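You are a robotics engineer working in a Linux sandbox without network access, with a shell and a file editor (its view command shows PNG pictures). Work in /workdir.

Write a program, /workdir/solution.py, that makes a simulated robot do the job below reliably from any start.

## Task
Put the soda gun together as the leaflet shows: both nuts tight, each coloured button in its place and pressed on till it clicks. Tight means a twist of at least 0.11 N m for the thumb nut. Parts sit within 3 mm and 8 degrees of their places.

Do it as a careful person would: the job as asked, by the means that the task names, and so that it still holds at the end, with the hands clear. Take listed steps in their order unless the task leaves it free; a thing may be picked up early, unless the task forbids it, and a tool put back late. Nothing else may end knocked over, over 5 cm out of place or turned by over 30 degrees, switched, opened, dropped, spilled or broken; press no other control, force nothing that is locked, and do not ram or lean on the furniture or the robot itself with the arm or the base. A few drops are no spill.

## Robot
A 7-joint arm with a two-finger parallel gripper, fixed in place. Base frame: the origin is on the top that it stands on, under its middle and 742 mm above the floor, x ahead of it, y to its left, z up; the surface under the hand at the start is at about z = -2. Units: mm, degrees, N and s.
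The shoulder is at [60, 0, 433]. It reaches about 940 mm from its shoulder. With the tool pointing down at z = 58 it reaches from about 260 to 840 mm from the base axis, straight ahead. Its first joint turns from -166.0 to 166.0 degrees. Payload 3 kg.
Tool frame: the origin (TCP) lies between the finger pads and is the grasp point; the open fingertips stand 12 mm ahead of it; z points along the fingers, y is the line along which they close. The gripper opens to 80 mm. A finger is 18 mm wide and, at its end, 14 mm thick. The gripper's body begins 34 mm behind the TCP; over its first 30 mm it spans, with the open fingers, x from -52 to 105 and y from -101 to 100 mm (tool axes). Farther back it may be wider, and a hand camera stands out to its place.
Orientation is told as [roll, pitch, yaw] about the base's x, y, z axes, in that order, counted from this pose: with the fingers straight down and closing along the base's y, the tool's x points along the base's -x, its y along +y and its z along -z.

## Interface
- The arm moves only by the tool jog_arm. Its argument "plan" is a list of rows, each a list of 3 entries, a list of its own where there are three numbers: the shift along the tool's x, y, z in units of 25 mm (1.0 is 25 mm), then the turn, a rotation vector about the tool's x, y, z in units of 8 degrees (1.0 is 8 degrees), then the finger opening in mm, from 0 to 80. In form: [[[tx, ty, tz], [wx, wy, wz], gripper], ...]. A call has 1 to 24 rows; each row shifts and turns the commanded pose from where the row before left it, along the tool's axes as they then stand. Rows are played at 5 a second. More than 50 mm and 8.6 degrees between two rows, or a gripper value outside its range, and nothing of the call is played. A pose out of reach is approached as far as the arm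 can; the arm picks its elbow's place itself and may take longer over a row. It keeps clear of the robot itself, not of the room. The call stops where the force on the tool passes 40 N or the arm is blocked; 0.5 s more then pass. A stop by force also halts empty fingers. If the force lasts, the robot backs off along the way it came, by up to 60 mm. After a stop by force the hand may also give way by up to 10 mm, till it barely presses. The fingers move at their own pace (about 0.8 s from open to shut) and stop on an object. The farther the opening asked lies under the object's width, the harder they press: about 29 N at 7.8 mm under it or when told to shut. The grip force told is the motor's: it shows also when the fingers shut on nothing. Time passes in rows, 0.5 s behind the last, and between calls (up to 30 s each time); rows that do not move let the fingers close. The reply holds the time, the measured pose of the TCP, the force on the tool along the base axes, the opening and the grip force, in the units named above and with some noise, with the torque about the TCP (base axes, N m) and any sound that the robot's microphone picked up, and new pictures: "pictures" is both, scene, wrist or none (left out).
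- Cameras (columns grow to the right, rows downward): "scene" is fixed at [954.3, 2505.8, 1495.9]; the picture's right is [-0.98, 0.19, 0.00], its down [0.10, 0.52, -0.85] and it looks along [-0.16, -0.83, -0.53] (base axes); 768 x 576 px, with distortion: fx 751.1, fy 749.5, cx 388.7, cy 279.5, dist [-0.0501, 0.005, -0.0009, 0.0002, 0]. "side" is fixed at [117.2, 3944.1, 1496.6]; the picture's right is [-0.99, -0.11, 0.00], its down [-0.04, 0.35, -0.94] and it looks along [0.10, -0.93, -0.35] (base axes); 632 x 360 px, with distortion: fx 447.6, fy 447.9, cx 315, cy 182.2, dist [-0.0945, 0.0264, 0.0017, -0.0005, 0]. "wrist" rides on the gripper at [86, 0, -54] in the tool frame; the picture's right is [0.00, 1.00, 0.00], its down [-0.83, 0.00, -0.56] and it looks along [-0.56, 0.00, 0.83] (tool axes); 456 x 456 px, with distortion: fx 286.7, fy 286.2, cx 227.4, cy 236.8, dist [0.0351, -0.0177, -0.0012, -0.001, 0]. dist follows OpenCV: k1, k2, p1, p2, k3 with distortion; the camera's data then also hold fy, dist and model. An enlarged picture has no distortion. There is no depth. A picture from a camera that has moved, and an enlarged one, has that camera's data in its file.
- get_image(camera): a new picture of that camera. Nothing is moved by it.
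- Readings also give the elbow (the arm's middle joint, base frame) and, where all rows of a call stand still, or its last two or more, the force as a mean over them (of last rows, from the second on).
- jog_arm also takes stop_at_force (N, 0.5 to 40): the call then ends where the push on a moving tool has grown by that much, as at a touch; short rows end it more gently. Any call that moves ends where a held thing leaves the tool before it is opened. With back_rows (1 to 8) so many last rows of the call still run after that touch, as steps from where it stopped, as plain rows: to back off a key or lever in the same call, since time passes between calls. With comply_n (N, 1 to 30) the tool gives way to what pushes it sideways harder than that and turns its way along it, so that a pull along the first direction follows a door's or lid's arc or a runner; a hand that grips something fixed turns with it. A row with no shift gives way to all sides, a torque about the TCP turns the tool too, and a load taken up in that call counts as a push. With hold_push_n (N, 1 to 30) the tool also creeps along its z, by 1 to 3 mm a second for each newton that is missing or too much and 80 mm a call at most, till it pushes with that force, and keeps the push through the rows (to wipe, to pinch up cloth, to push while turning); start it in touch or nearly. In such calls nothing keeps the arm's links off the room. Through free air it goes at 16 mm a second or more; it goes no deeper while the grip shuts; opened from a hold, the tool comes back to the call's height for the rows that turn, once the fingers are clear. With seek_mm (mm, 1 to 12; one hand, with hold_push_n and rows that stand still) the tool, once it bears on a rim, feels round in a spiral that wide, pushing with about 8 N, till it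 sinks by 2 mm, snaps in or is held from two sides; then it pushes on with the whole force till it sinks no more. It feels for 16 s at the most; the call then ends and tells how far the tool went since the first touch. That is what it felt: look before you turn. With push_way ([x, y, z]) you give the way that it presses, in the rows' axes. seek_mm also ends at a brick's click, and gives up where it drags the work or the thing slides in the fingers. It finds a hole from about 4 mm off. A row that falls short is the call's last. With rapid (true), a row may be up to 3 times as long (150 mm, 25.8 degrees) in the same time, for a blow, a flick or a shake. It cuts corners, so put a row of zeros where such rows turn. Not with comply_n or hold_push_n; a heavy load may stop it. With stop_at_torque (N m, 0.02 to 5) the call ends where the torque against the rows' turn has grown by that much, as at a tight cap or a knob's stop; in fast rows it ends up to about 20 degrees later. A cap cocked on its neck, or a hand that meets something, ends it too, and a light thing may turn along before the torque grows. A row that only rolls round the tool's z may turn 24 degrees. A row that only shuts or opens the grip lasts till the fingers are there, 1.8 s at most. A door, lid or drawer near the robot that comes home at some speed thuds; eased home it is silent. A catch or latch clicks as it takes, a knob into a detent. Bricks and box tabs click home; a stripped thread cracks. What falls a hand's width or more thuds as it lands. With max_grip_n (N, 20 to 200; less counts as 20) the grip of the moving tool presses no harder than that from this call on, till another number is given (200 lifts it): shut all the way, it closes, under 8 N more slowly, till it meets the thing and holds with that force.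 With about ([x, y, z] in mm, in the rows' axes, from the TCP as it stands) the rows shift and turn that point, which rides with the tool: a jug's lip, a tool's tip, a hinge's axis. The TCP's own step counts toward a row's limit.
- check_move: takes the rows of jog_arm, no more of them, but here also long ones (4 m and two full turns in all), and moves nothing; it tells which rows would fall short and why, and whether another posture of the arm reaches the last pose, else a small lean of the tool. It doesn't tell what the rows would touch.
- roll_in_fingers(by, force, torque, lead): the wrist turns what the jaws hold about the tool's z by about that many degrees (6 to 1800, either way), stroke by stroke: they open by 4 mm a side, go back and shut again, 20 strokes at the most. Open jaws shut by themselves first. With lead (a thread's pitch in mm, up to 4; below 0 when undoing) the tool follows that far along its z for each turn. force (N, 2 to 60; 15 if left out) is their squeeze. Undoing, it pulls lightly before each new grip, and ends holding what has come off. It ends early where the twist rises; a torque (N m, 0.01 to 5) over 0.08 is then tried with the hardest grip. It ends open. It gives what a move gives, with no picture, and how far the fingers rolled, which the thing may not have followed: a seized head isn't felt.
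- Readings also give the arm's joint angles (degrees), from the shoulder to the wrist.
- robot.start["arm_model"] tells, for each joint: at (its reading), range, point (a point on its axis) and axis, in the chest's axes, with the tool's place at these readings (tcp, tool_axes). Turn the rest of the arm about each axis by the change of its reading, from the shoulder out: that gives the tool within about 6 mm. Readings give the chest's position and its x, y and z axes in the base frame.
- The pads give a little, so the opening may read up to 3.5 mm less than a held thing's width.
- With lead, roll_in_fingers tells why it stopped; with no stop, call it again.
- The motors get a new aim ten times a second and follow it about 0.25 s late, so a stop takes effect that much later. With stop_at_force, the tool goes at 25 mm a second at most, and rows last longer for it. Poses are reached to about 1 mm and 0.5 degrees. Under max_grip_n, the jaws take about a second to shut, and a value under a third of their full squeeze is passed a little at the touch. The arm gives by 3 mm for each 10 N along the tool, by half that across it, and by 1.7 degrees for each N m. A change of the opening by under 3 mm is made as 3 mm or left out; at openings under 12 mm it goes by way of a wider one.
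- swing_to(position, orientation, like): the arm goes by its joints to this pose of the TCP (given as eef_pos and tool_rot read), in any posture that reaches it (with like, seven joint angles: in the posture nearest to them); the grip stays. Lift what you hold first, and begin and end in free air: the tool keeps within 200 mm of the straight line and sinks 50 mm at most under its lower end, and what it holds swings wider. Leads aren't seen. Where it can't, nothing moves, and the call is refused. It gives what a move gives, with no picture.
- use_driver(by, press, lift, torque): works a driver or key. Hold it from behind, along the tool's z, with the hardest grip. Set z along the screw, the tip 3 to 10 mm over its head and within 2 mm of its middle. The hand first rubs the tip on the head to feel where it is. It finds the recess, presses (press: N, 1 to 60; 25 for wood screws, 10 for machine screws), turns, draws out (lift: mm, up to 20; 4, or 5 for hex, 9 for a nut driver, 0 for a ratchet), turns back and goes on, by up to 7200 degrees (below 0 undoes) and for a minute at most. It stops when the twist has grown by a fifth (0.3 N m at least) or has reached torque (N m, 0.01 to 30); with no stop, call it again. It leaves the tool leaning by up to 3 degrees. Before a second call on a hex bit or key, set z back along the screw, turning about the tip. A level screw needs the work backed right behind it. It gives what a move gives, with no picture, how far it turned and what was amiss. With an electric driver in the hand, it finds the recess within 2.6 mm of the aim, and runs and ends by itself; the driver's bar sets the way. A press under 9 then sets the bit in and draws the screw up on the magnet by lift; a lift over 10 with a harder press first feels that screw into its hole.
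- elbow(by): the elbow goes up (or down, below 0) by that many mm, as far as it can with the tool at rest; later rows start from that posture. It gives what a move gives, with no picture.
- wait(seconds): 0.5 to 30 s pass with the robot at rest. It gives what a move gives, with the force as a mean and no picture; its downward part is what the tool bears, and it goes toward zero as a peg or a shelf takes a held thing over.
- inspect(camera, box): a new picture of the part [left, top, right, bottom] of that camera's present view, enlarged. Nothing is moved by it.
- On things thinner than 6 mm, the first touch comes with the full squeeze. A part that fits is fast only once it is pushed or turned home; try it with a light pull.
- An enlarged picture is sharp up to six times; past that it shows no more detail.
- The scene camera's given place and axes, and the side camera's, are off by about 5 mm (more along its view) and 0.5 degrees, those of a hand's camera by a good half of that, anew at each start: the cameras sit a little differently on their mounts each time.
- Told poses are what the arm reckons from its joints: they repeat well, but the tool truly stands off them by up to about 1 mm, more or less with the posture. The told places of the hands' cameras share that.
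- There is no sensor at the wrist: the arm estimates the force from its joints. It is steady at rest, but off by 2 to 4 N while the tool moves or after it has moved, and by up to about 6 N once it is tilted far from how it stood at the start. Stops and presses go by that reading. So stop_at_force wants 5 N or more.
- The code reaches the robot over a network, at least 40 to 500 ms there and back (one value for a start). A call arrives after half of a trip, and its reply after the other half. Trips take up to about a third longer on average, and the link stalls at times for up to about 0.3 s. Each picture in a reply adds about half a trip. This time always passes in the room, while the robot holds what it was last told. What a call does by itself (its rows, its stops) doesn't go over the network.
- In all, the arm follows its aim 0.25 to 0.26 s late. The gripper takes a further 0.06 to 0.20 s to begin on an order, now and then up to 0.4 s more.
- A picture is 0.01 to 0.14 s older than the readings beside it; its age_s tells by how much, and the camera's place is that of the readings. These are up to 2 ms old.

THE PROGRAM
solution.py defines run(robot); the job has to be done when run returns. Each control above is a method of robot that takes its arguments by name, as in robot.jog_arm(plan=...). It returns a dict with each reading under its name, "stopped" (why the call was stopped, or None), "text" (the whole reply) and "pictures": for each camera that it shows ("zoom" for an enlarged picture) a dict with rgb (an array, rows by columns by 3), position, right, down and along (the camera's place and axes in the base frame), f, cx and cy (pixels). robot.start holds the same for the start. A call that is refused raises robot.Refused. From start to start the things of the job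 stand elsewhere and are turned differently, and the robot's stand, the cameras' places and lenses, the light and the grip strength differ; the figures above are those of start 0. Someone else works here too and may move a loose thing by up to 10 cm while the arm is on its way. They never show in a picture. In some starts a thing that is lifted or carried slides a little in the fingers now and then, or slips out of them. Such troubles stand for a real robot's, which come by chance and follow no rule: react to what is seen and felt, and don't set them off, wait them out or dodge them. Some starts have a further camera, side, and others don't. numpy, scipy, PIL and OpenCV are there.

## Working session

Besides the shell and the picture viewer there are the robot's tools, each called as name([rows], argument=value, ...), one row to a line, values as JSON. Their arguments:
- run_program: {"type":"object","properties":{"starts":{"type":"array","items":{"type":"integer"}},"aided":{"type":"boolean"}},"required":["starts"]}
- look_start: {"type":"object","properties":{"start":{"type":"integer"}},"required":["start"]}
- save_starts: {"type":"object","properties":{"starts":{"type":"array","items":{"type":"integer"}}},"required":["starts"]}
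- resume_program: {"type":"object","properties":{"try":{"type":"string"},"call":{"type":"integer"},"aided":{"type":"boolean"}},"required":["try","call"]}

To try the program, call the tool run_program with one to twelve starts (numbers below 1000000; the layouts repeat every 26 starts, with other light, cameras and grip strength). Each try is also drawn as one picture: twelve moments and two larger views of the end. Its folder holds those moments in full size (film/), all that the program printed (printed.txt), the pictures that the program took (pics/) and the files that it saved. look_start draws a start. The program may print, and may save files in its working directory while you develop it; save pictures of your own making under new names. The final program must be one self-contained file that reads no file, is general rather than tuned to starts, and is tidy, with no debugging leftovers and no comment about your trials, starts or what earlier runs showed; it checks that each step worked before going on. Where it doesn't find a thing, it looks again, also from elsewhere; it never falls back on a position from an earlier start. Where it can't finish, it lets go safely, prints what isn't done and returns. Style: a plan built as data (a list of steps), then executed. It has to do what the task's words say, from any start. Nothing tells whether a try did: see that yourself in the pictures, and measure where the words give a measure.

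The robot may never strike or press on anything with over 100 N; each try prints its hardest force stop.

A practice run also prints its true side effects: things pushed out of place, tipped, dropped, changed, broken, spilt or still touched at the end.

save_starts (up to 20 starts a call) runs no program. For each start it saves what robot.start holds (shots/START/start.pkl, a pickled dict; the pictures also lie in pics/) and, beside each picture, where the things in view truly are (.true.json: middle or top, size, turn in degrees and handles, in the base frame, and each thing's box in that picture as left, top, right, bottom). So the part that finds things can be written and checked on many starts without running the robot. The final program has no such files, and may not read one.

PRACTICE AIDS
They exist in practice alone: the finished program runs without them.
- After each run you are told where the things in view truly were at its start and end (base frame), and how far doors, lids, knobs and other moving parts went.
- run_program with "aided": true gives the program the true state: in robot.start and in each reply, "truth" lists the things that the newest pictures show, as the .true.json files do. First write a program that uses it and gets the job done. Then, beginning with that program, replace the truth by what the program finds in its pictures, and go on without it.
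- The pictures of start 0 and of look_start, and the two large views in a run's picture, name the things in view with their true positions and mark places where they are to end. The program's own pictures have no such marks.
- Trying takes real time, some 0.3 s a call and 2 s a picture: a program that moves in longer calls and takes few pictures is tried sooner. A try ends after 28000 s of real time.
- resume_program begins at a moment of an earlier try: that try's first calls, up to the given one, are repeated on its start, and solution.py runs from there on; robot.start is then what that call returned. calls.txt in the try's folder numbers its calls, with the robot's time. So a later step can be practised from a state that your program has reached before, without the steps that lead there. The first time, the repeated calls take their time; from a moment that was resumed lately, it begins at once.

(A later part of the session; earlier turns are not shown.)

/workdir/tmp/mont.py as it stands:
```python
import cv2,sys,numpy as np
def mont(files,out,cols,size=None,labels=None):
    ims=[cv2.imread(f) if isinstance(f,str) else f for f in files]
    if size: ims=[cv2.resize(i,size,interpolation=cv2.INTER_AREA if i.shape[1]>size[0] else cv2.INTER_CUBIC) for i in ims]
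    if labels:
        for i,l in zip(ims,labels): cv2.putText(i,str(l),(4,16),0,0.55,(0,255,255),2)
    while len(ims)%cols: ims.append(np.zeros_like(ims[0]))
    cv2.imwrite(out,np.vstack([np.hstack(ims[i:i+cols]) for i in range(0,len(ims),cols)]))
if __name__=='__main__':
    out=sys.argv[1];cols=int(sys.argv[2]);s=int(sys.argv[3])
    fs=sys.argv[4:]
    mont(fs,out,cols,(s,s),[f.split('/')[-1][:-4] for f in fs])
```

View /workdir/tmp/a.png

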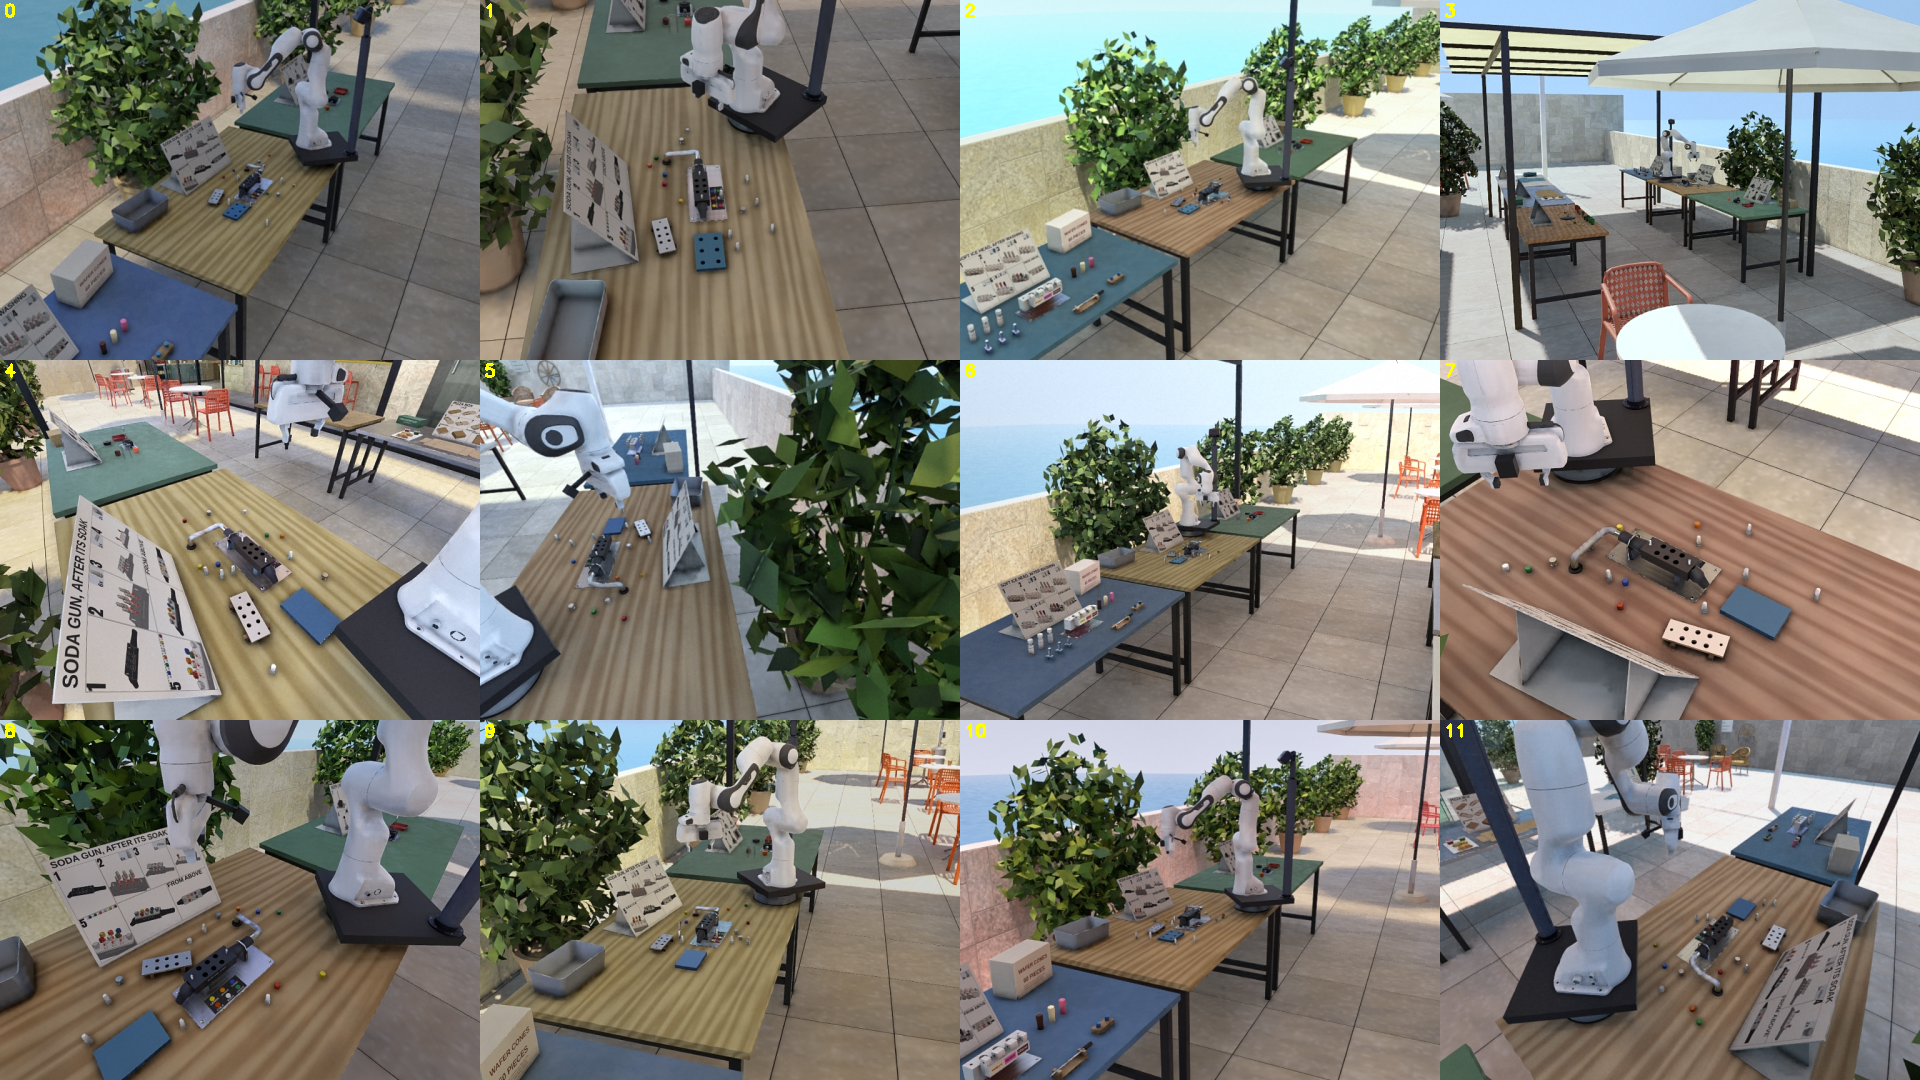

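View /workdir/tmp/c.png

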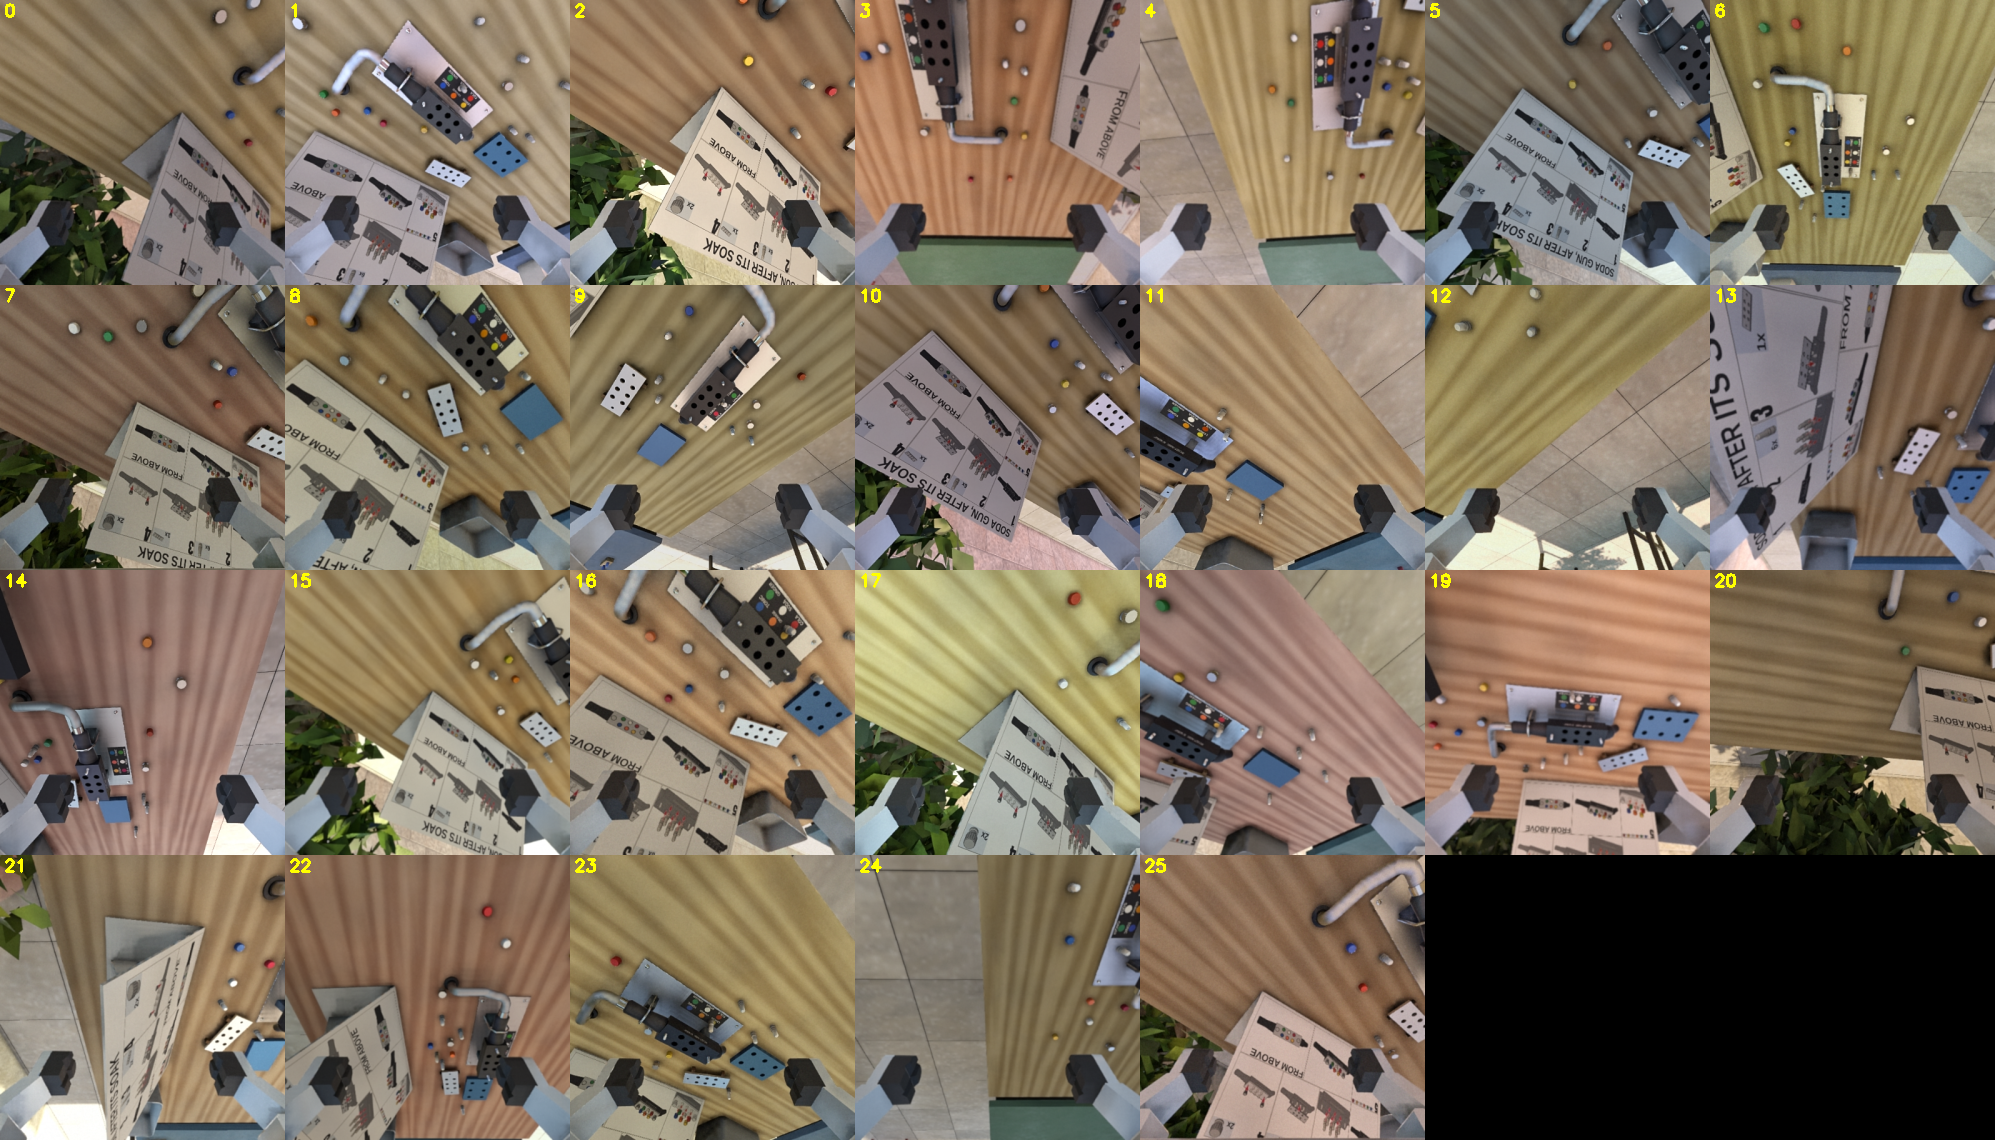

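```bash
cd /workdir; cat > solution.py <<'E'
import numpy as np
def run(robot):
    for box in ([50,150,360,400],[60,180,180,300],[130,170,250,290],[200,160,320,280],[240,150,360,270],[90,280,210,400],[170,250,290,370],[240,220,360,340]):
        r=robot.inspect(camera='scene',box=box)
    print(r['text'])
    print({k:(v if k!='rgb' else v.shape) for k,v in r['pictures']['zoom'].items()})
    for box in ([160,0,400,200],[290,30,390,130],[250,60,370,180],[210,150,310,250],[130,120,206,196],[270,230,346,306],[10,30,110,130]):
        r=robot.inspect(camera='wrist',box=box)
        print({k:(v if k!='rgb' else v.shape) for k,v in r['pictures']['zoom'].items()})
    print(r)
    print(dir(robot))
E
```

```text
(no output)
```

run_program(starts=[8], aided=true)

```text
start 8: the program ran to its end; ended at 7 s after 15 calls; force stops 0; side effects: none; picture: runs/004_start8/film.png
truly, at the start (base frame, mm): valve middle [750.0, 472.0, 10.0], turned 38.0 degrees; valve middle [352.0, 355.0, 10.0], turned -173.0 degrees; valve middle [548.0, 424.0, 10.0], turned -83.0 degrees; valve middle [752.0, 378.0, 10.0], turned 148.0 degrees; valve middle [553.0, 116.0, 10.0], turned -90.0 degrees; button plate middle [634.0, 260.0, 10.0], turned -162.0 degrees; thumb nut middle [749.0, 320.0, 2.0], turned 114.0 degrees; thumb nut middle [515.0, 43.0, 2.0], turned 57.0 degrees; red button middle [324.0, 310.0, -1.0], turned -80.0 degrees; yellow button middle [195.0, 271.0, -1.0], turned 146.0 degrees; white button middle [593.0, 164.0, -1.0], turned 106.0 degrees; orange button middle [447.0, -4.0, -1.0], turned 159.0 degrees; green button middle [296.0, 10.0, -1.0], turned -28.0 degrees; blue button middle [373.0, 9.0, -1.0], turned -138.0 degrees;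 plate rest middle [634.0, 260.0, 0.0], turned -162.0 degrees; leaflet middle [748.0, 46.0, 135.0], turned -134.0 degrees
truly, at the end (base frame, mm): valve middle [750.0, 472.0, 10.0], turned 38.0 degrees; valve middle [352.0, 355.0, 10.0], turned -173.0 degrees; valve middle [548.0, 424.0, 10.0], turned -83.0 degrees; valve middle [752.0, 378.0, 10.0], turned 148.0 degrees; valve middle [553.0, 116.0, 10.0], turned -90.0 degrees; button plate middle [634.0, 260.0, 10.0], turned -162.0 degrees; thumb nut middle [749.0, 320.0, 2.0], turned 114.0 degrees; thumb nut middle [515.0, 43.0, 2.0], turned 57.0 degrees; red button middle [324.0, 310.0, -1.0], turned -80.0 degrees; yellow button middle [195.0, 271.0, -1.0], turned 146.0 degrees; white button middle [593.0, 164.0, -1.0], turned 106.0 degrees; orange button middle [447.0, -4.0, -1.0], turned 159.0 degrees; green button middle [296.0, 10.0, -1.0], turned -28.0 degrees; blue button middle [373.0, 9.0, -1.0], turned -138.0 degrees; plate rest middle [634.0, 260.0, 0.0], turned -162.0 degrees; leaflet middle [748.0, 46.0, 135.0], turned -134.0 degrees
0, 'foot_top_z': [-8.0, 5.0]}, {'name': 'orange button', 'centre': [447.0, -4.0, -1.0], 'size': [16.0, 16.0, 13.0], 'yaw': 159.0, 'tilt': 0, 'foot_top_z': [-8.0, 5.0]}, {'name': 'green button', 'centre': [296.0, 10.0, -1.0], 'size': [16.0, 16.0, 13.0], 'yaw': -28.0, 'tilt': 0, 'foot_top_z': [-8.0, 5.0]}, {'name': 'blue button', 'centre': [373.0, 9.0, -1.0], 'size': [16.0, 16.0, 13.0], 'yaw': -138.0, 'tilt': 0, 'foot_top_z': [-8.0, 5.0]}, {'name': 'plate rest', 'centre': [634.0, 260.0, 0.0], 'size': [93.0, 65.0, 15.0], 'yaw': -162.0, 'tilt': 0, 'foot_top_z': [-8.0, 7.0]}, {'name': 'leaflet', 'centre': [748.0, 46.0, 135.0], 'size': [452.0, 207.0, 286.0], 'yaw': -134.0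, 'tilt': 0, 'foot_top_z': [-8.0, 278.0]}], 'pictures': {'zoom': {'position': array([431.3, 216.8, 405.9]), 'right': array([0.0014, 1.    , 0.0029]), 'down': array([ 0.8268, -0.0028,  0.5626]), 'along': array([ 0.5626,  0.0016, -0.8268]), 'f': 1328.2, 'cx': 988.9, 'cy': 941.5, 'age_s': 0.032, 'rgb': array([[[136, 114,  94],
        [138, 116,  97],
        [141, 118, 100],
        ...,
        [149, 154, 195],
        [148, 155, 197],
        [147, 154, 193]],

       [[142, 122, 100],
        [143, 122, 101],
        [142, 120,  98],
        ...,
        [148, 152, 193],
        [147, 152, 193],
        [147, 153, 193]],

       [[145, 123, 102],
        [146, 125, 103],
        [144, 122, 100],
        ...,
        [148, 154, 194],
        [148, 154, 193],
        [147, 152, 194]],

       ...,

       [[125, 101,  74],
        [123,  99,  74],
        [124, 101,  75],
        ...,
        [124, 100,  78],
        [126, 103,  79],
        [125, 103,  78]],

       [[121,  96,  72],
        [120,  96,  71],
        [121,  98,  72],
        ...,
        [123,  97,  77],
        [124, 100,  77],
        [126, 103,  79]],

       [[120,  96,  73],
        [124,  97,  74],
        [125, 101,  76],
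        ...,
        [121,  97,  77],
        [125, 101,  78],
        [128, 104,  82]]], shape=(456, 456, 3), dtype=uint8)}}}
['Refused', '__class__', '__copy__', '__deepcopy__', '__delattr__', '__dict__', '__dir__', '__doc__', '__eq__', '__firstlineno__', '__format__', '__ge__', '__getattr__', '__getattribute__', '__getstate__', '__gt__', '__hash__', '__init__', '__init_subclass__', '__le__', '__lt__', '__module__', '__ne__', '__new__', '__reduce__', '__reduce_ex__', '__repr__', '__setattr__', '__sizeof__', '__static_attributes__', '__str__', '__subclasshook__', '__weakref__', '_answer', '_n', 'start']
```

```bash
cd /workdir; ls runs/004_start8 runs/004_start8/pics; head -c 2500 runs/004_start8/printed.txt; cat runs/004_start8/calls.txt; cd runs/004_start8/pics; python3 ../../../tmp/mont.py ../../../tmp/a.png 4 480 $(ls *zoom*.png | head -8); python3 ../../../tmp/mont.py ../../../tmp/b.png 4 456 $(ls *zoom*.png | tail -7)
```

```text
runs/004_start8:
calls.txt
film
film.png
pics
printed.txt
solution.py

runs/004_start8/pics:
000_scene.json
000_scene.png
000_wrist.json
000_wrist.png
001_zoom.json
001_zoom.png
002_zoom.json
002_zoom.png
003_zoom.json
003_zoom.png
004_zoom.json
004_zoom.png
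005_zoom.json
005_zoom.png
006_zoom.json
006_zoom.png
007_zoom.json
007_zoom.png
008_zoom.json
008_zoom.png
009_zoom.json
009_zoom.png
010_zoom.json
010_zoom.png
011_zoom.json
011_zoom.png
012_zoom.json
012_zoom.png
014_zoom.json
014_zoom.png
015_zoom.json
015_zoom.png
016_zoom.json
016_zoom.png
4.74 times; it has an f, cx and cy of its own
{'position': array([400.1, 647.1, 545.6]), 'right': array([-0.9989, -0.0463,  0.    ]), 'down': array([-0.0271,  0.5841, -0.8112]), 'along': array([ 0.0376, -0.8104, -0.5847]), 'f': 1718.1, 'cx': 808.0, 'cy': 285.1, 'age_s': 0.083, 'rgb': (576, 768, 3)}
{'position': array([431.3, 216.8, 406. ]), 'right': array([0.0014, 1.    , 0.0029]), 'down': array([ 0.8268, -0.0028,  0.5626]), 'along': array([ 0.5626,  0.0016, -0.8268]), 'f': 548.9, 'cx': 128.5, 'cy': 445.9, 'age_s': 0.049, 'rgb': (456, 456, 3)}
{'position': array([431.3, 216.8, 405.9]), 'right': array([0.0014, 1.    , 0.0029]), 'down': array([ 0.8268, -0.0028,  0.5626]), 'along': array([ 0.5626,  0.0016, -0.8268]), 'f': 1321.6, 'cx': -285.2, 'cy': 941.0, 'age_s': 0.034, 'rgb': (456, 456, 3)}
{'position': array([431.3, 216.8, 405.9]), 'right': array([0.0014, 1.    , 0.0029]), 'down': array([ 0.8268, -0.0028,  0.5626]), 'along': array([ 0.5626,  0.0016, -0.8268]), 'f': 1097.7, 'cx': -86.2, 'cy': 670.6, 'age_s': 0.052, 'rgb': (456, 456, 3)}
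{'position': array([431.3, 216.8, 405.9]), 'right': array([0.0014, 1.    , 0.0029]), 'down': array([ 0.8268, -0.0028,  0.5625]), 'along': array([ 0.5625,  0.0016, -0.8268]), 'f': 1309.6, 'cx': 79.3, 'cy': 395.4, 'age_s': 0.034, 'rgb': (456, 456, 3)}
{'position': array([431.3, 216.8, 405.9]), 'right': array([0.0014, 1.    , 0.0029]), 'down': array([ 0.8268, -0.0028,  0.5626]), 'along': array([ 0.5626,  0.0016, -0.8268]), 'f': 1730.6, 'cx': 584.1, 'cy': 701.0, 'age_s': 0.042, 'rgb': (456, 456, 3)}
{'position': array([431.3, 216.8, 405.9]), 'right': array([0.0014, 1.    , 0.0029]), 'down': array([ 0.8268, -0.0028,  0.5626]), 'along': array([ 0.5626,  0.0016, -0.8268]), 'f': 1719.4, 'cx': -253.9, 'cy': 40.8, 'age_s': 0.037, 'rgb': (456, 456, 3)}
{'position': array([431.3, 216.8, 405.9]), 'right': array([0.0014, 1.    , 0.0029]), 'down': array([ 0.8268, -0.0028,  0.5626]), 'along': array([ 0.5626,  0.0016, -0.8268]), 'f': 1328.2, 'cx': 988.9, 'cy': 941.5, 'age_s': 0.032, 'rgb': (456, 456, 3)}
{'stopped': None, 'text': '4.63 times; it has an f, cx and cy of its own', '4.63 times; it has an f, cx and cy of its own': '', 'truth': [{'name': 'valve', 'centre': [750.0, 472.0, 10.0], 'size': [13.0, 13.0, 36.0], 'yaw': 38.0, 'tilt': 0, 'foot_top_z': [-8.0, 28.0]}, {'name': 'valve', 'centre': [352.0, 355.0, 10.0], 'size': [13.0, 13.0, 36.0], 'yaw': -173.0, 'tilt': 0, 'foot_top_z': [-8.0, 28.0]}, {'name': 'valve', 'centre': [548.0, 424.0,1 0.2 s inspect
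2 0.7 s inspect
3 1.1 s inspect
4 1.6 s inspect
5 2.0 s inspect
6 2.5 s inspect
7 3.1 s inspect
8 3.5 s inspect
9 4.0 s inspect
10 4.4 s inspect
11 4.9 s inspect
12 5.3 s inspect
13 5.8 s inspect
14 6.2 s inspect
15 6.7 s inspect
```

View /workdir/tmp/a.png

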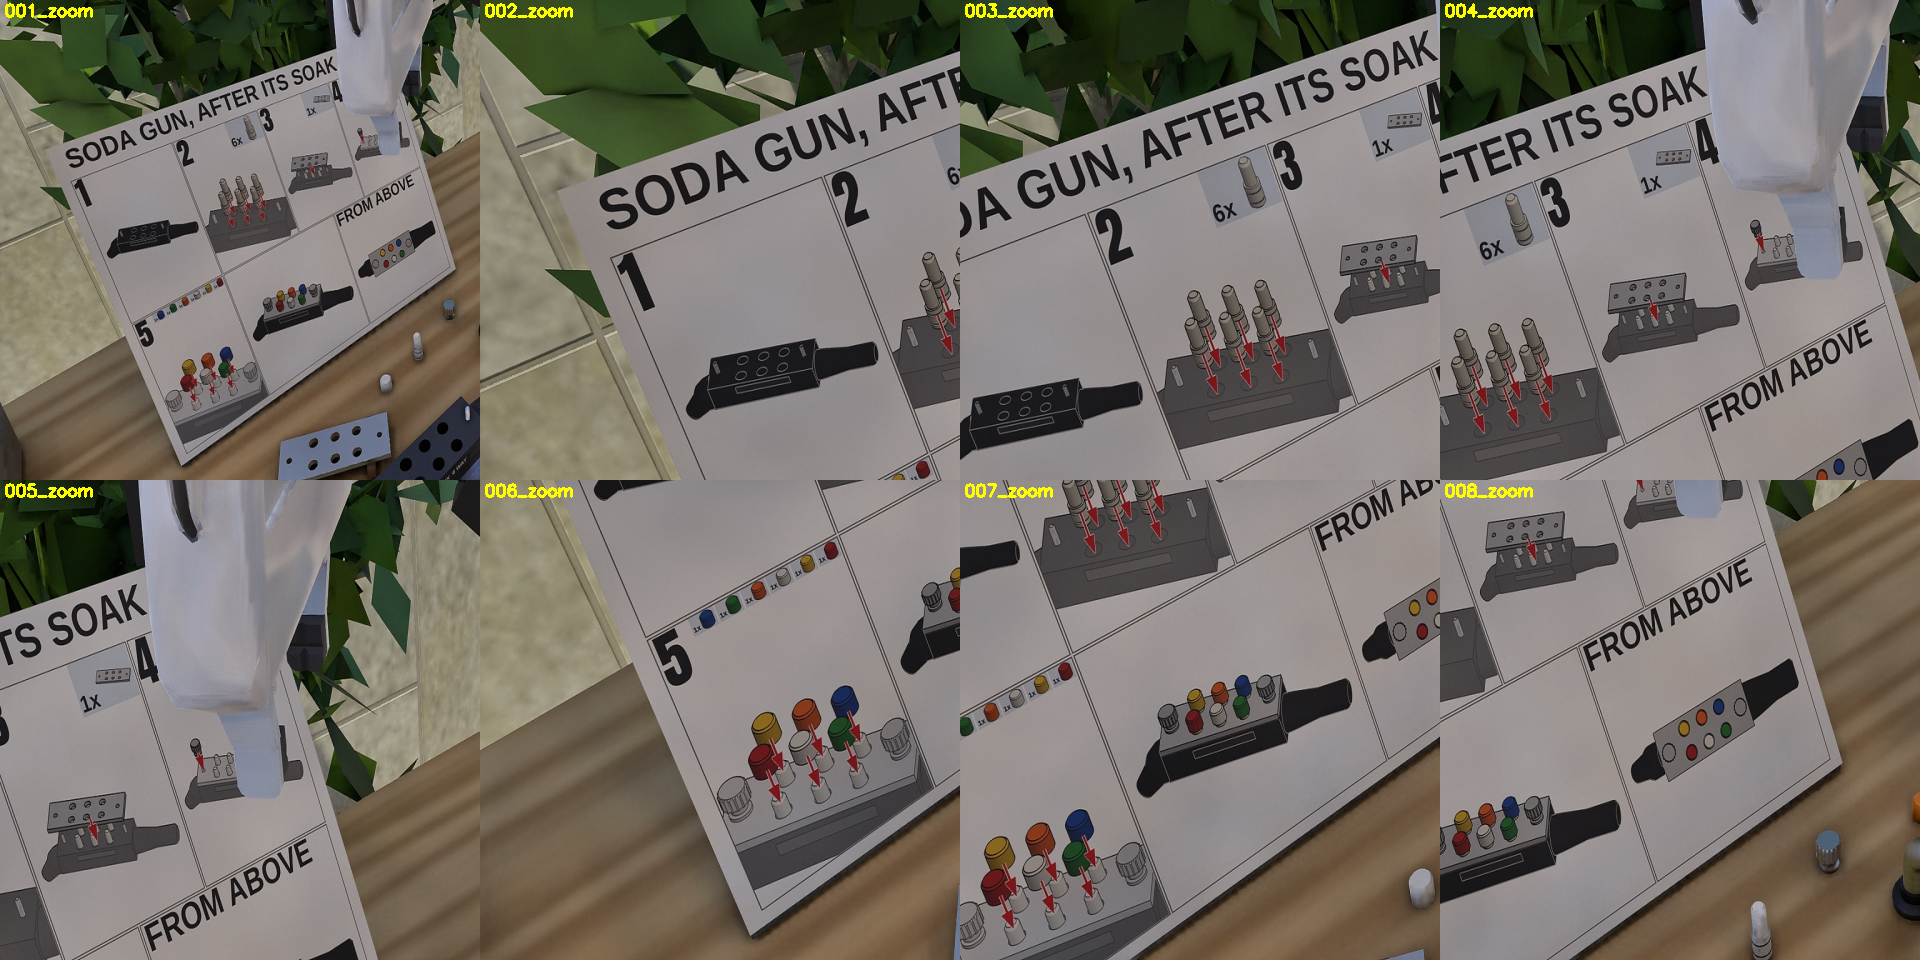

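View /workdir/tmp/b.png

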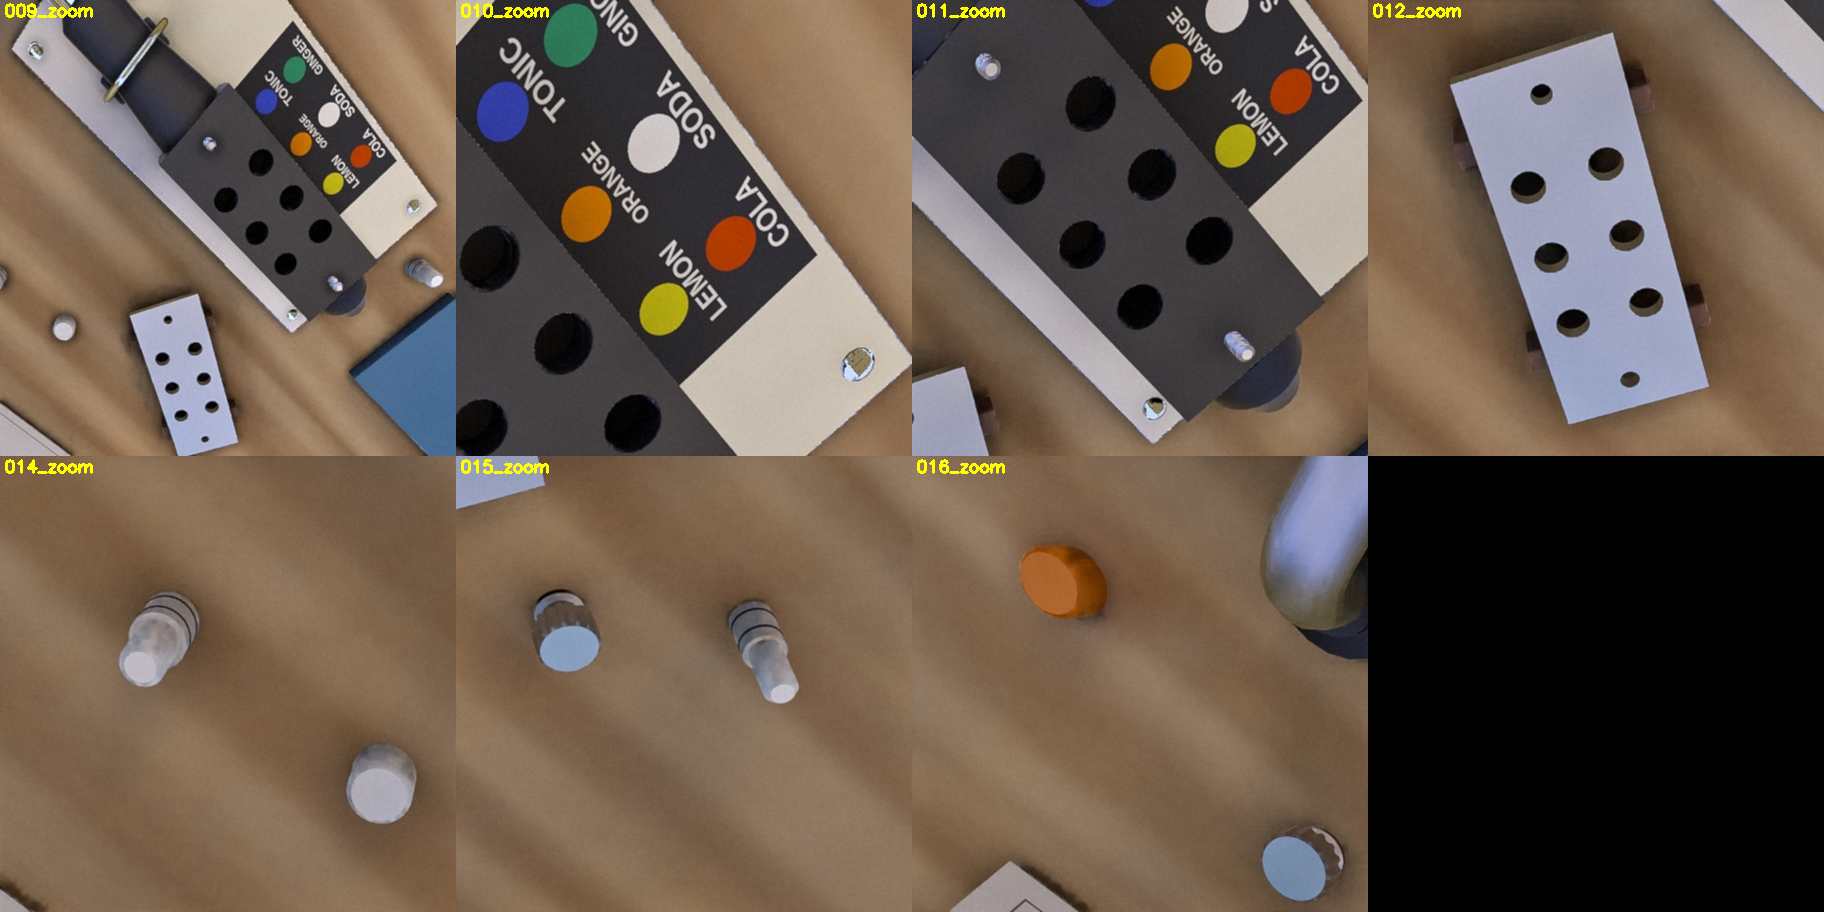

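```bash
cd /workdir; mkdir -p dev; cat > dev/base.py <<'E'
import numpy as np, pickle, time, cv2
from scipy.spatial.transform import Rotation as Rot
np.set_printoptions(precision=2, suppress=True, linewidth=160)
DOWN=np.diag([-1.,1,-1])
def rv(v): return Rot.from_rotvec(np.asarray(v,float),degrees=True).as_matrix()
def rpy(a): return Rot.from_euler('xyz',a,degrees=True).as_matrix()@DOWN
def torpy(R): return Rot.from_matrix(R@DOWN).as_euler('xyz',degrees=True)
def ori(yaw,tilt=0,roll=0): return rv([0,0,yaw])@DOWN@rv([0,tilt,0])@rv([roll,0,0])
CAM=np.array([86,0,-54.]); ALONG=np.array([-0.5621,0,0.827])
class Dev:
    def __init__(s,robot):
        s.r=robot; s.log=[]; s.take(robot.start)
    def take(s,r,tag=''):
        if 'eef_pos' in r:
            s.last=r; s.p=np.array(r['eef_pos']); s.R=rpy(r['tool_rot'])
        if not hasattr(s,'g'): s.g=80 if r['width']>70 else (0 if r['gripper_force']>5 else r['width'])
        for k,v in (r.get('pictures') or {}).items():
            s.log.append(dict(v,kind=k,tag=tag,p=s.p,R=s.R,q=s.last['joint angles'],width=s.last['width'],truth=r.get('truth')))
        return r
    def rows(s,p,R,step=40,ang=8,g=None):
        if g is not None: s.g=g
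        p=np.asarray(p,float)
        w=Rot.from_matrix(s.R.T@R).as_rotvec(degrees=True)
        n=int(max(1,np.ceil(np.linalg.norm(p-s.p)/step),np.ceil(np.linalg.norm(w)/ang)))
        return [[list((s.R@rv(w*i/n)).T@(p-s.p)/n/25),list(w/n/8),s.g] for i in range(n)]
    def move(s,p,R=None,step=40,ang=8,g=None,hold=0,say=True,**k):
        R=s.R if R is None else R
        rows=s.rows(p,R,step,ang,g)+[[[0,0,0],[0,0,0],s.g]]*hold
        for i in range(0,len(rows),24):
            r=s.take(s.r.jog_arm(plan=rows[i:i+24],**k))
            if r['stopped']: break
        if say: print('move t',r['t'],np.array(p),'err',s.p-p,Rot.from_matrix(s.R@R.T).as_rotvec(degrees=True),'F',r['ft_force'],r['torque'],'w',r['width'],r['gripper_force'],r['stopped'],s.extra(r))
        return r
    def extra(s,r):
        return [l for l in r['text'].split('\n') if l.split(':')[0] not in ('t','eef_pos','tool_rot','ft_force','torque','width','gripper_force','joint angles','elbow','chest position','chest axes')]
    def grip(s,g,n=1,**k):
        s.g=g; r=s.take(s.r.jog_arm(plan=[[[0,0,0],[0,0,0],g]]*n,**k))
        print('grip',g,'t',r['t'],s.p,'F',r['ft_force'],r['torque'],'w',r['width'],r['gripper_force'],r['stopped'],s.extra(r)); return r
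    def pic(s,tag='',cam='wrist'):
        s.take(s.r.get_image(camera=cam),tag); return s.log[-1]
    def zoom(s,box,tag='',cam='wrist'):
        s.take(s.r.inspect(camera=cam,box=[int(b) for b in box]),tag); s.log[-1]['cam']=cam; s.log[-1]['box']=box; return s.log[-1]
    def px(s,P,cam='wrist'):
        c=s.r.start['pictures'][cam] if cam!='wrist' else None
        if cam=='wrist':
            d=s.R.T@(np.array(P)-s.p)-CAM; v=np.array([d[1],d@[-0.827,0,-0.5621],d@ALONG])
            return np.array([227.4,236.8])+286.7*v[:2]/v[2],286.7/v[2]
        d=np.array(P)-c['position']; v=np.array([d@c['right'],d@c['down'],d@c['along']])
        return np.array([c['cx'],c['cy']])+c['f']*v[:2]/v[2],c['f']/v[2]
    def zoom_at(s,P,half,tag='',cam='wrist'):
        u,k=s.px(P,cam); W,H=(456,456) if cam=='wrist' else (768,576)
        h=min(max(half*k,H/12),H/2); w=h*W/H
        u=np.clip(u,[w,h],[W-w,H-h])
        return s.zoom([u[0]-w,u[1]-h,u[0]+w,u[1]+h],tag,cam)
    def aim(s,P,dist,R,**k):
        return s.move(np.array(P)-R@(CAM+dist*ALONG),R,**k)
    def save(s,name='log.pkl'): pickle.dump(s.log,open(name,'wb'))
E
cat > dev/e1.py <<'E'
def run(robot):
    d=Dev(robot)
    t0=time.time()
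    G=np.array([510,320,50.])
    d.move([450,250,250],ori(0))
    d.move([450,250,250],ori(0))
    d.move([450,250,250],ori(0),hold=3)
    d.grip(80); d.grip(80)
    for yaw in (0,90,45):
        d.move([400,220,150],ori(yaw),hold=2)
        d.zoom_at(d.p+[0,0,70],130,'hand',cam='scene')
        d.zoom_at(d.p+[0,0,20],60,'hand',cam='scene')
    d.move([400,220,150],ori(0,0,-40),hold=2)
    d.zoom_at(d.p+d.R@[0,0,-70],130,'hand',cam='scene')
    d.move([400,220,150],ori(0,0,40),hold=2)
    d.zoom_at(d.p+d.R@[0,0,-70],130,'hand',cam='scene')
    d.move([400,220,200],ori(0))
    for g in (80,30,0):
        d.grip(g); d.pic('fingers'); d.zoom([127,256,327,456],'fingers')
    d.grip(80)
    print(time.time()-t0)
    for yaw,tilt,dist in ((30,0,220),(30,34,220),(-40,0,220),(-90,0,220),(90,0,220),(140,0,220),(-45,-25,260),(45,-25,300),(135,-25,260)):
        d.aim(G,dist,ori(yaw,tilt),hold=2)
        print(d.last['joint angles'])
        d.pic('gun'); d.zoom_at(G,80,'gun')
    print(time.time()-t0)
    print(robot.check_move(plan=d.rows([900,0,20],ori(0),step=400,ang=90)))
    print(robot.check_move(plan=d.rows([600,0,200],ori(0),step=400,ang=90)))
    r=d.take(robot.swing_to(position=[400,200,300],orientation=[0,0,0])); print(r['text'])
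    d.save()
E
cat dev/base.py dev/e1.py > solution.py
```

```text
(no output)
```

run_program(starts=[8], aided=true)

```text
start 8: the program ran to its end; ended at 82 s after 61 calls; force stops 0; side effects: none; picture: runs/005_start8/film.png
truly, at the start (base frame, mm): valve middle [750.0, 472.0, 10.0], turned 38.0 degrees; valve middle [352.0, 355.0, 10.0], turned -173.0 degrees; valve middle [548.0, 424.0, 10.0], turned -83.0 degrees; valve middle [752.0, 378.0, 10.0], turned 148.0 degrees; valve middle [553.0, 116.0, 10.0], turned -90.0 degrees; button plate middle [634.0, 260.0, 10.0], turned -162.0 degrees; thumb nut middle [749.0, 320.0, 2.0], turned 114.0 degrees; thumb nut middle [515.0, 43.0, 2.0], turned 57.0 degrees; red button middle [324.0, 310.0, -1.0], turned -80.0 degrees; yellow button middle [195.0, 271.0, -1.0], turned 146.0 degrees; white button middle [593.0, 164.0, -1.0], turned 106.0 degrees; orange button middle [447.0, -4.0, -1.0], turned 159.0 degrees; green button middle [296.0, 10.0, -1.0], turned -28.0 degrees; blue button middle [373.0, 9.0, -1.0], turned -138.0 degrees; plate rest middle [634.0, 260.0, 0.0], turned -162.0 degrees; leaflet middle [748.0, 46.0, 135.0], turned -134.0 degrees
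truly, at the end (base frame, mm): valve middle [750.0, 472.0, 10.0], turned 38.0 degrees; valve middle [352.0, 355.0, 10.0], turned -173.0 degrees; valve middle [548.0, 424.0, 10.0], turned -83.0 degrees; valve middle [752.0, 378.0, 10.0], turned 148.0 degrees; valve middle [553.0, 116.0, 10.0], turned -90.0 degrees; button plate middle [634.0, 260.0, 10.0], turned -162.0 degrees; thumb nut middle [749.0, 320.0, 2.0], turned 114.0 degrees; thumb nut middle [515.0, 43.0, 2.0], turned 57.0 degrees; red button middle [324.0, 310.0, -1.0], turned -80.0 degrees; yellow button middle [195.0, 271.0, -1.0], turned 146.0 degrees; white button middle [593.0, 164.0, -1.0], turned 106.0 degrees; orange button middle [447.0, -4.0, -1.0], turned 159.0 degrees; green button middle [296.0, 10.0, -1.0], turned -28.0 degrees; blue button middle [373.0, 9.0, -1.0], turned -138.0 degrees; plate rest middle [634.0, 260.0, 0.0], turned -162.0 degrees; leaflet middle [748.0, 46.0, 135.0], turned -134.0 degrees
tre': [750.0, 472.0, 10.0], 'size': [13.0, 13.0, 36.0], 'yaw': 38.0, 'tilt': 0, 'foot_top_z': [-8.0, 28.0]}, {'name': 'valve', 'centre': [352.0, 355.0, 10.0], 'size': [13.0, 13.0, 36.0], 'yaw': -173.0, 'tilt': 0, 'foot_top_z': [-8.0, 28.0]}, {'name': 'valve', 'centre': [629.0, 615.0, 10.0], 'size': [13.0, 13.0, 36.0], 'yaw': -23.0, 'tilt': 0, 'foot_top_z': [-8.0, 28.0]}, {'name': 'valve', 'centre': [548.0, 424.0, 10.0], 'size': [13.0, 13.0, 36.0], 'yaw': -83.0, 'tilt': 0, 'foot_top_z': [-8.0, 28.0]}, {'name': 'valve', 'centre': [752.0, 378.0, 10.0], 'size': [13.0, 13.0, 36.0], 'yaw': 148.0, 'tilt': 0, 'foot_top_z': [-8.0, 28.0]}, {'name': 'valve', 'centre': [553.0, 116.0, 10.0], 'size': [13.0, 13.0, 36.0], 'yaw': -90.0, 'tilt': 0, 'foot_top_z': [-8.0, 28.0]}, {'name': 'button plate', 'centre':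 [634.0, 260.0, 10.0], 'size': [136.0, 52.0, 6.0], 'yaw': -162.0, 'tilt': 0, 'foot_top_z': [7.0, 13.0]}, {'name': 'thumb nut', 'centre': [749.0, 320.0, 2.0], 'size': [19.0, 19.0, 19.0], 'yaw': 114.0, 'tilt': 0, 'foot_top_z': [-8.0, 11.0]}, {'name': 'thumb nut', 'centre': [515.0, 43.0, 2.0], 'size': [19.0, 19.0, 19.0], 'yaw': 57.0, 'tilt': 0, 'foot_top_z': [-8.0, 11.0]}, {'name': 'red button', 'centre': [324.0, 310.0, -1.0], 'size': [16.0, 16.0, 13.0], 'yaw': -80.0, 'tilt': 0, 'foot_top_z': [-8.0, 5.0]}, {'name': 'yellow button', 'centre': [195.0, 271.0, -1.0], 'size': [16.0, 16.0, 13.0], 'yaw': 146.0, 'tilt': 0, 'foot_top_z': [-8.0, 5.0]}, {'name': 'white button', 'centre': [593.0, 164.0, -1.0], 'size': [16.0, 16.0, 13.0], 'yaw': 106.0, 'tilt': 0, 'foot_top_z': [-8.0, 5.0]}, {'name': 'orange button', 'centre': [447.0, -4.0, -1.0], 'size': [16.0, 16.0, 13.0], 'yaw': 159.0, 'tilt': 0, 'foot_top_z': [-8.0, 5.0]}, {'name': 'green button', 'centre': [296.0, 10.0, -1.0], 'size': [16.0, 16.0, 13.0], 'yaw': -28.0, 'tilt': 0, 'foot_top_z': [-8.0, 5.0]}, {'name': 'blue button', 'centre': [373.0, 9.0, -1.0], 'size': [16.0, 16.0, 13.0], 'yaw': -138.0, 'tilt': 0, 'foot_top_z': [-8.0, 5.0]}, {'name': 'plate rest', 'centre': [634.0, 260.0, 0.0], 'size': [93.0, 65.0, 15.0], 'yaw': -162.0, 'tilt': 0, 'foot_top_z': [-8.0, 7.0]}], 'pictures': {}}
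t: 81.9
eef_pos: [400.2, 199.8, 300.1]
tool_rot: [0.0, -0.1, 0.0]
ft_force: [1.1, -0.5, -0.6]
torque: [0.02, 0.2, -0.13]
width: 79.6
gripper_force: 0.1
joint angles: [-19.1, -21.2, 52.6, 154.7, 25.7, 41.4, 11.7]
elbow: [17.9, 84.1, 746.0]
chest position: [-0.0, -0.2, 432.9]
chest axes: [[1.0, 0.0001, 0.0], [-0.0001, 1.0, 0.0], [0.0, 0.0, 1.0]]
```

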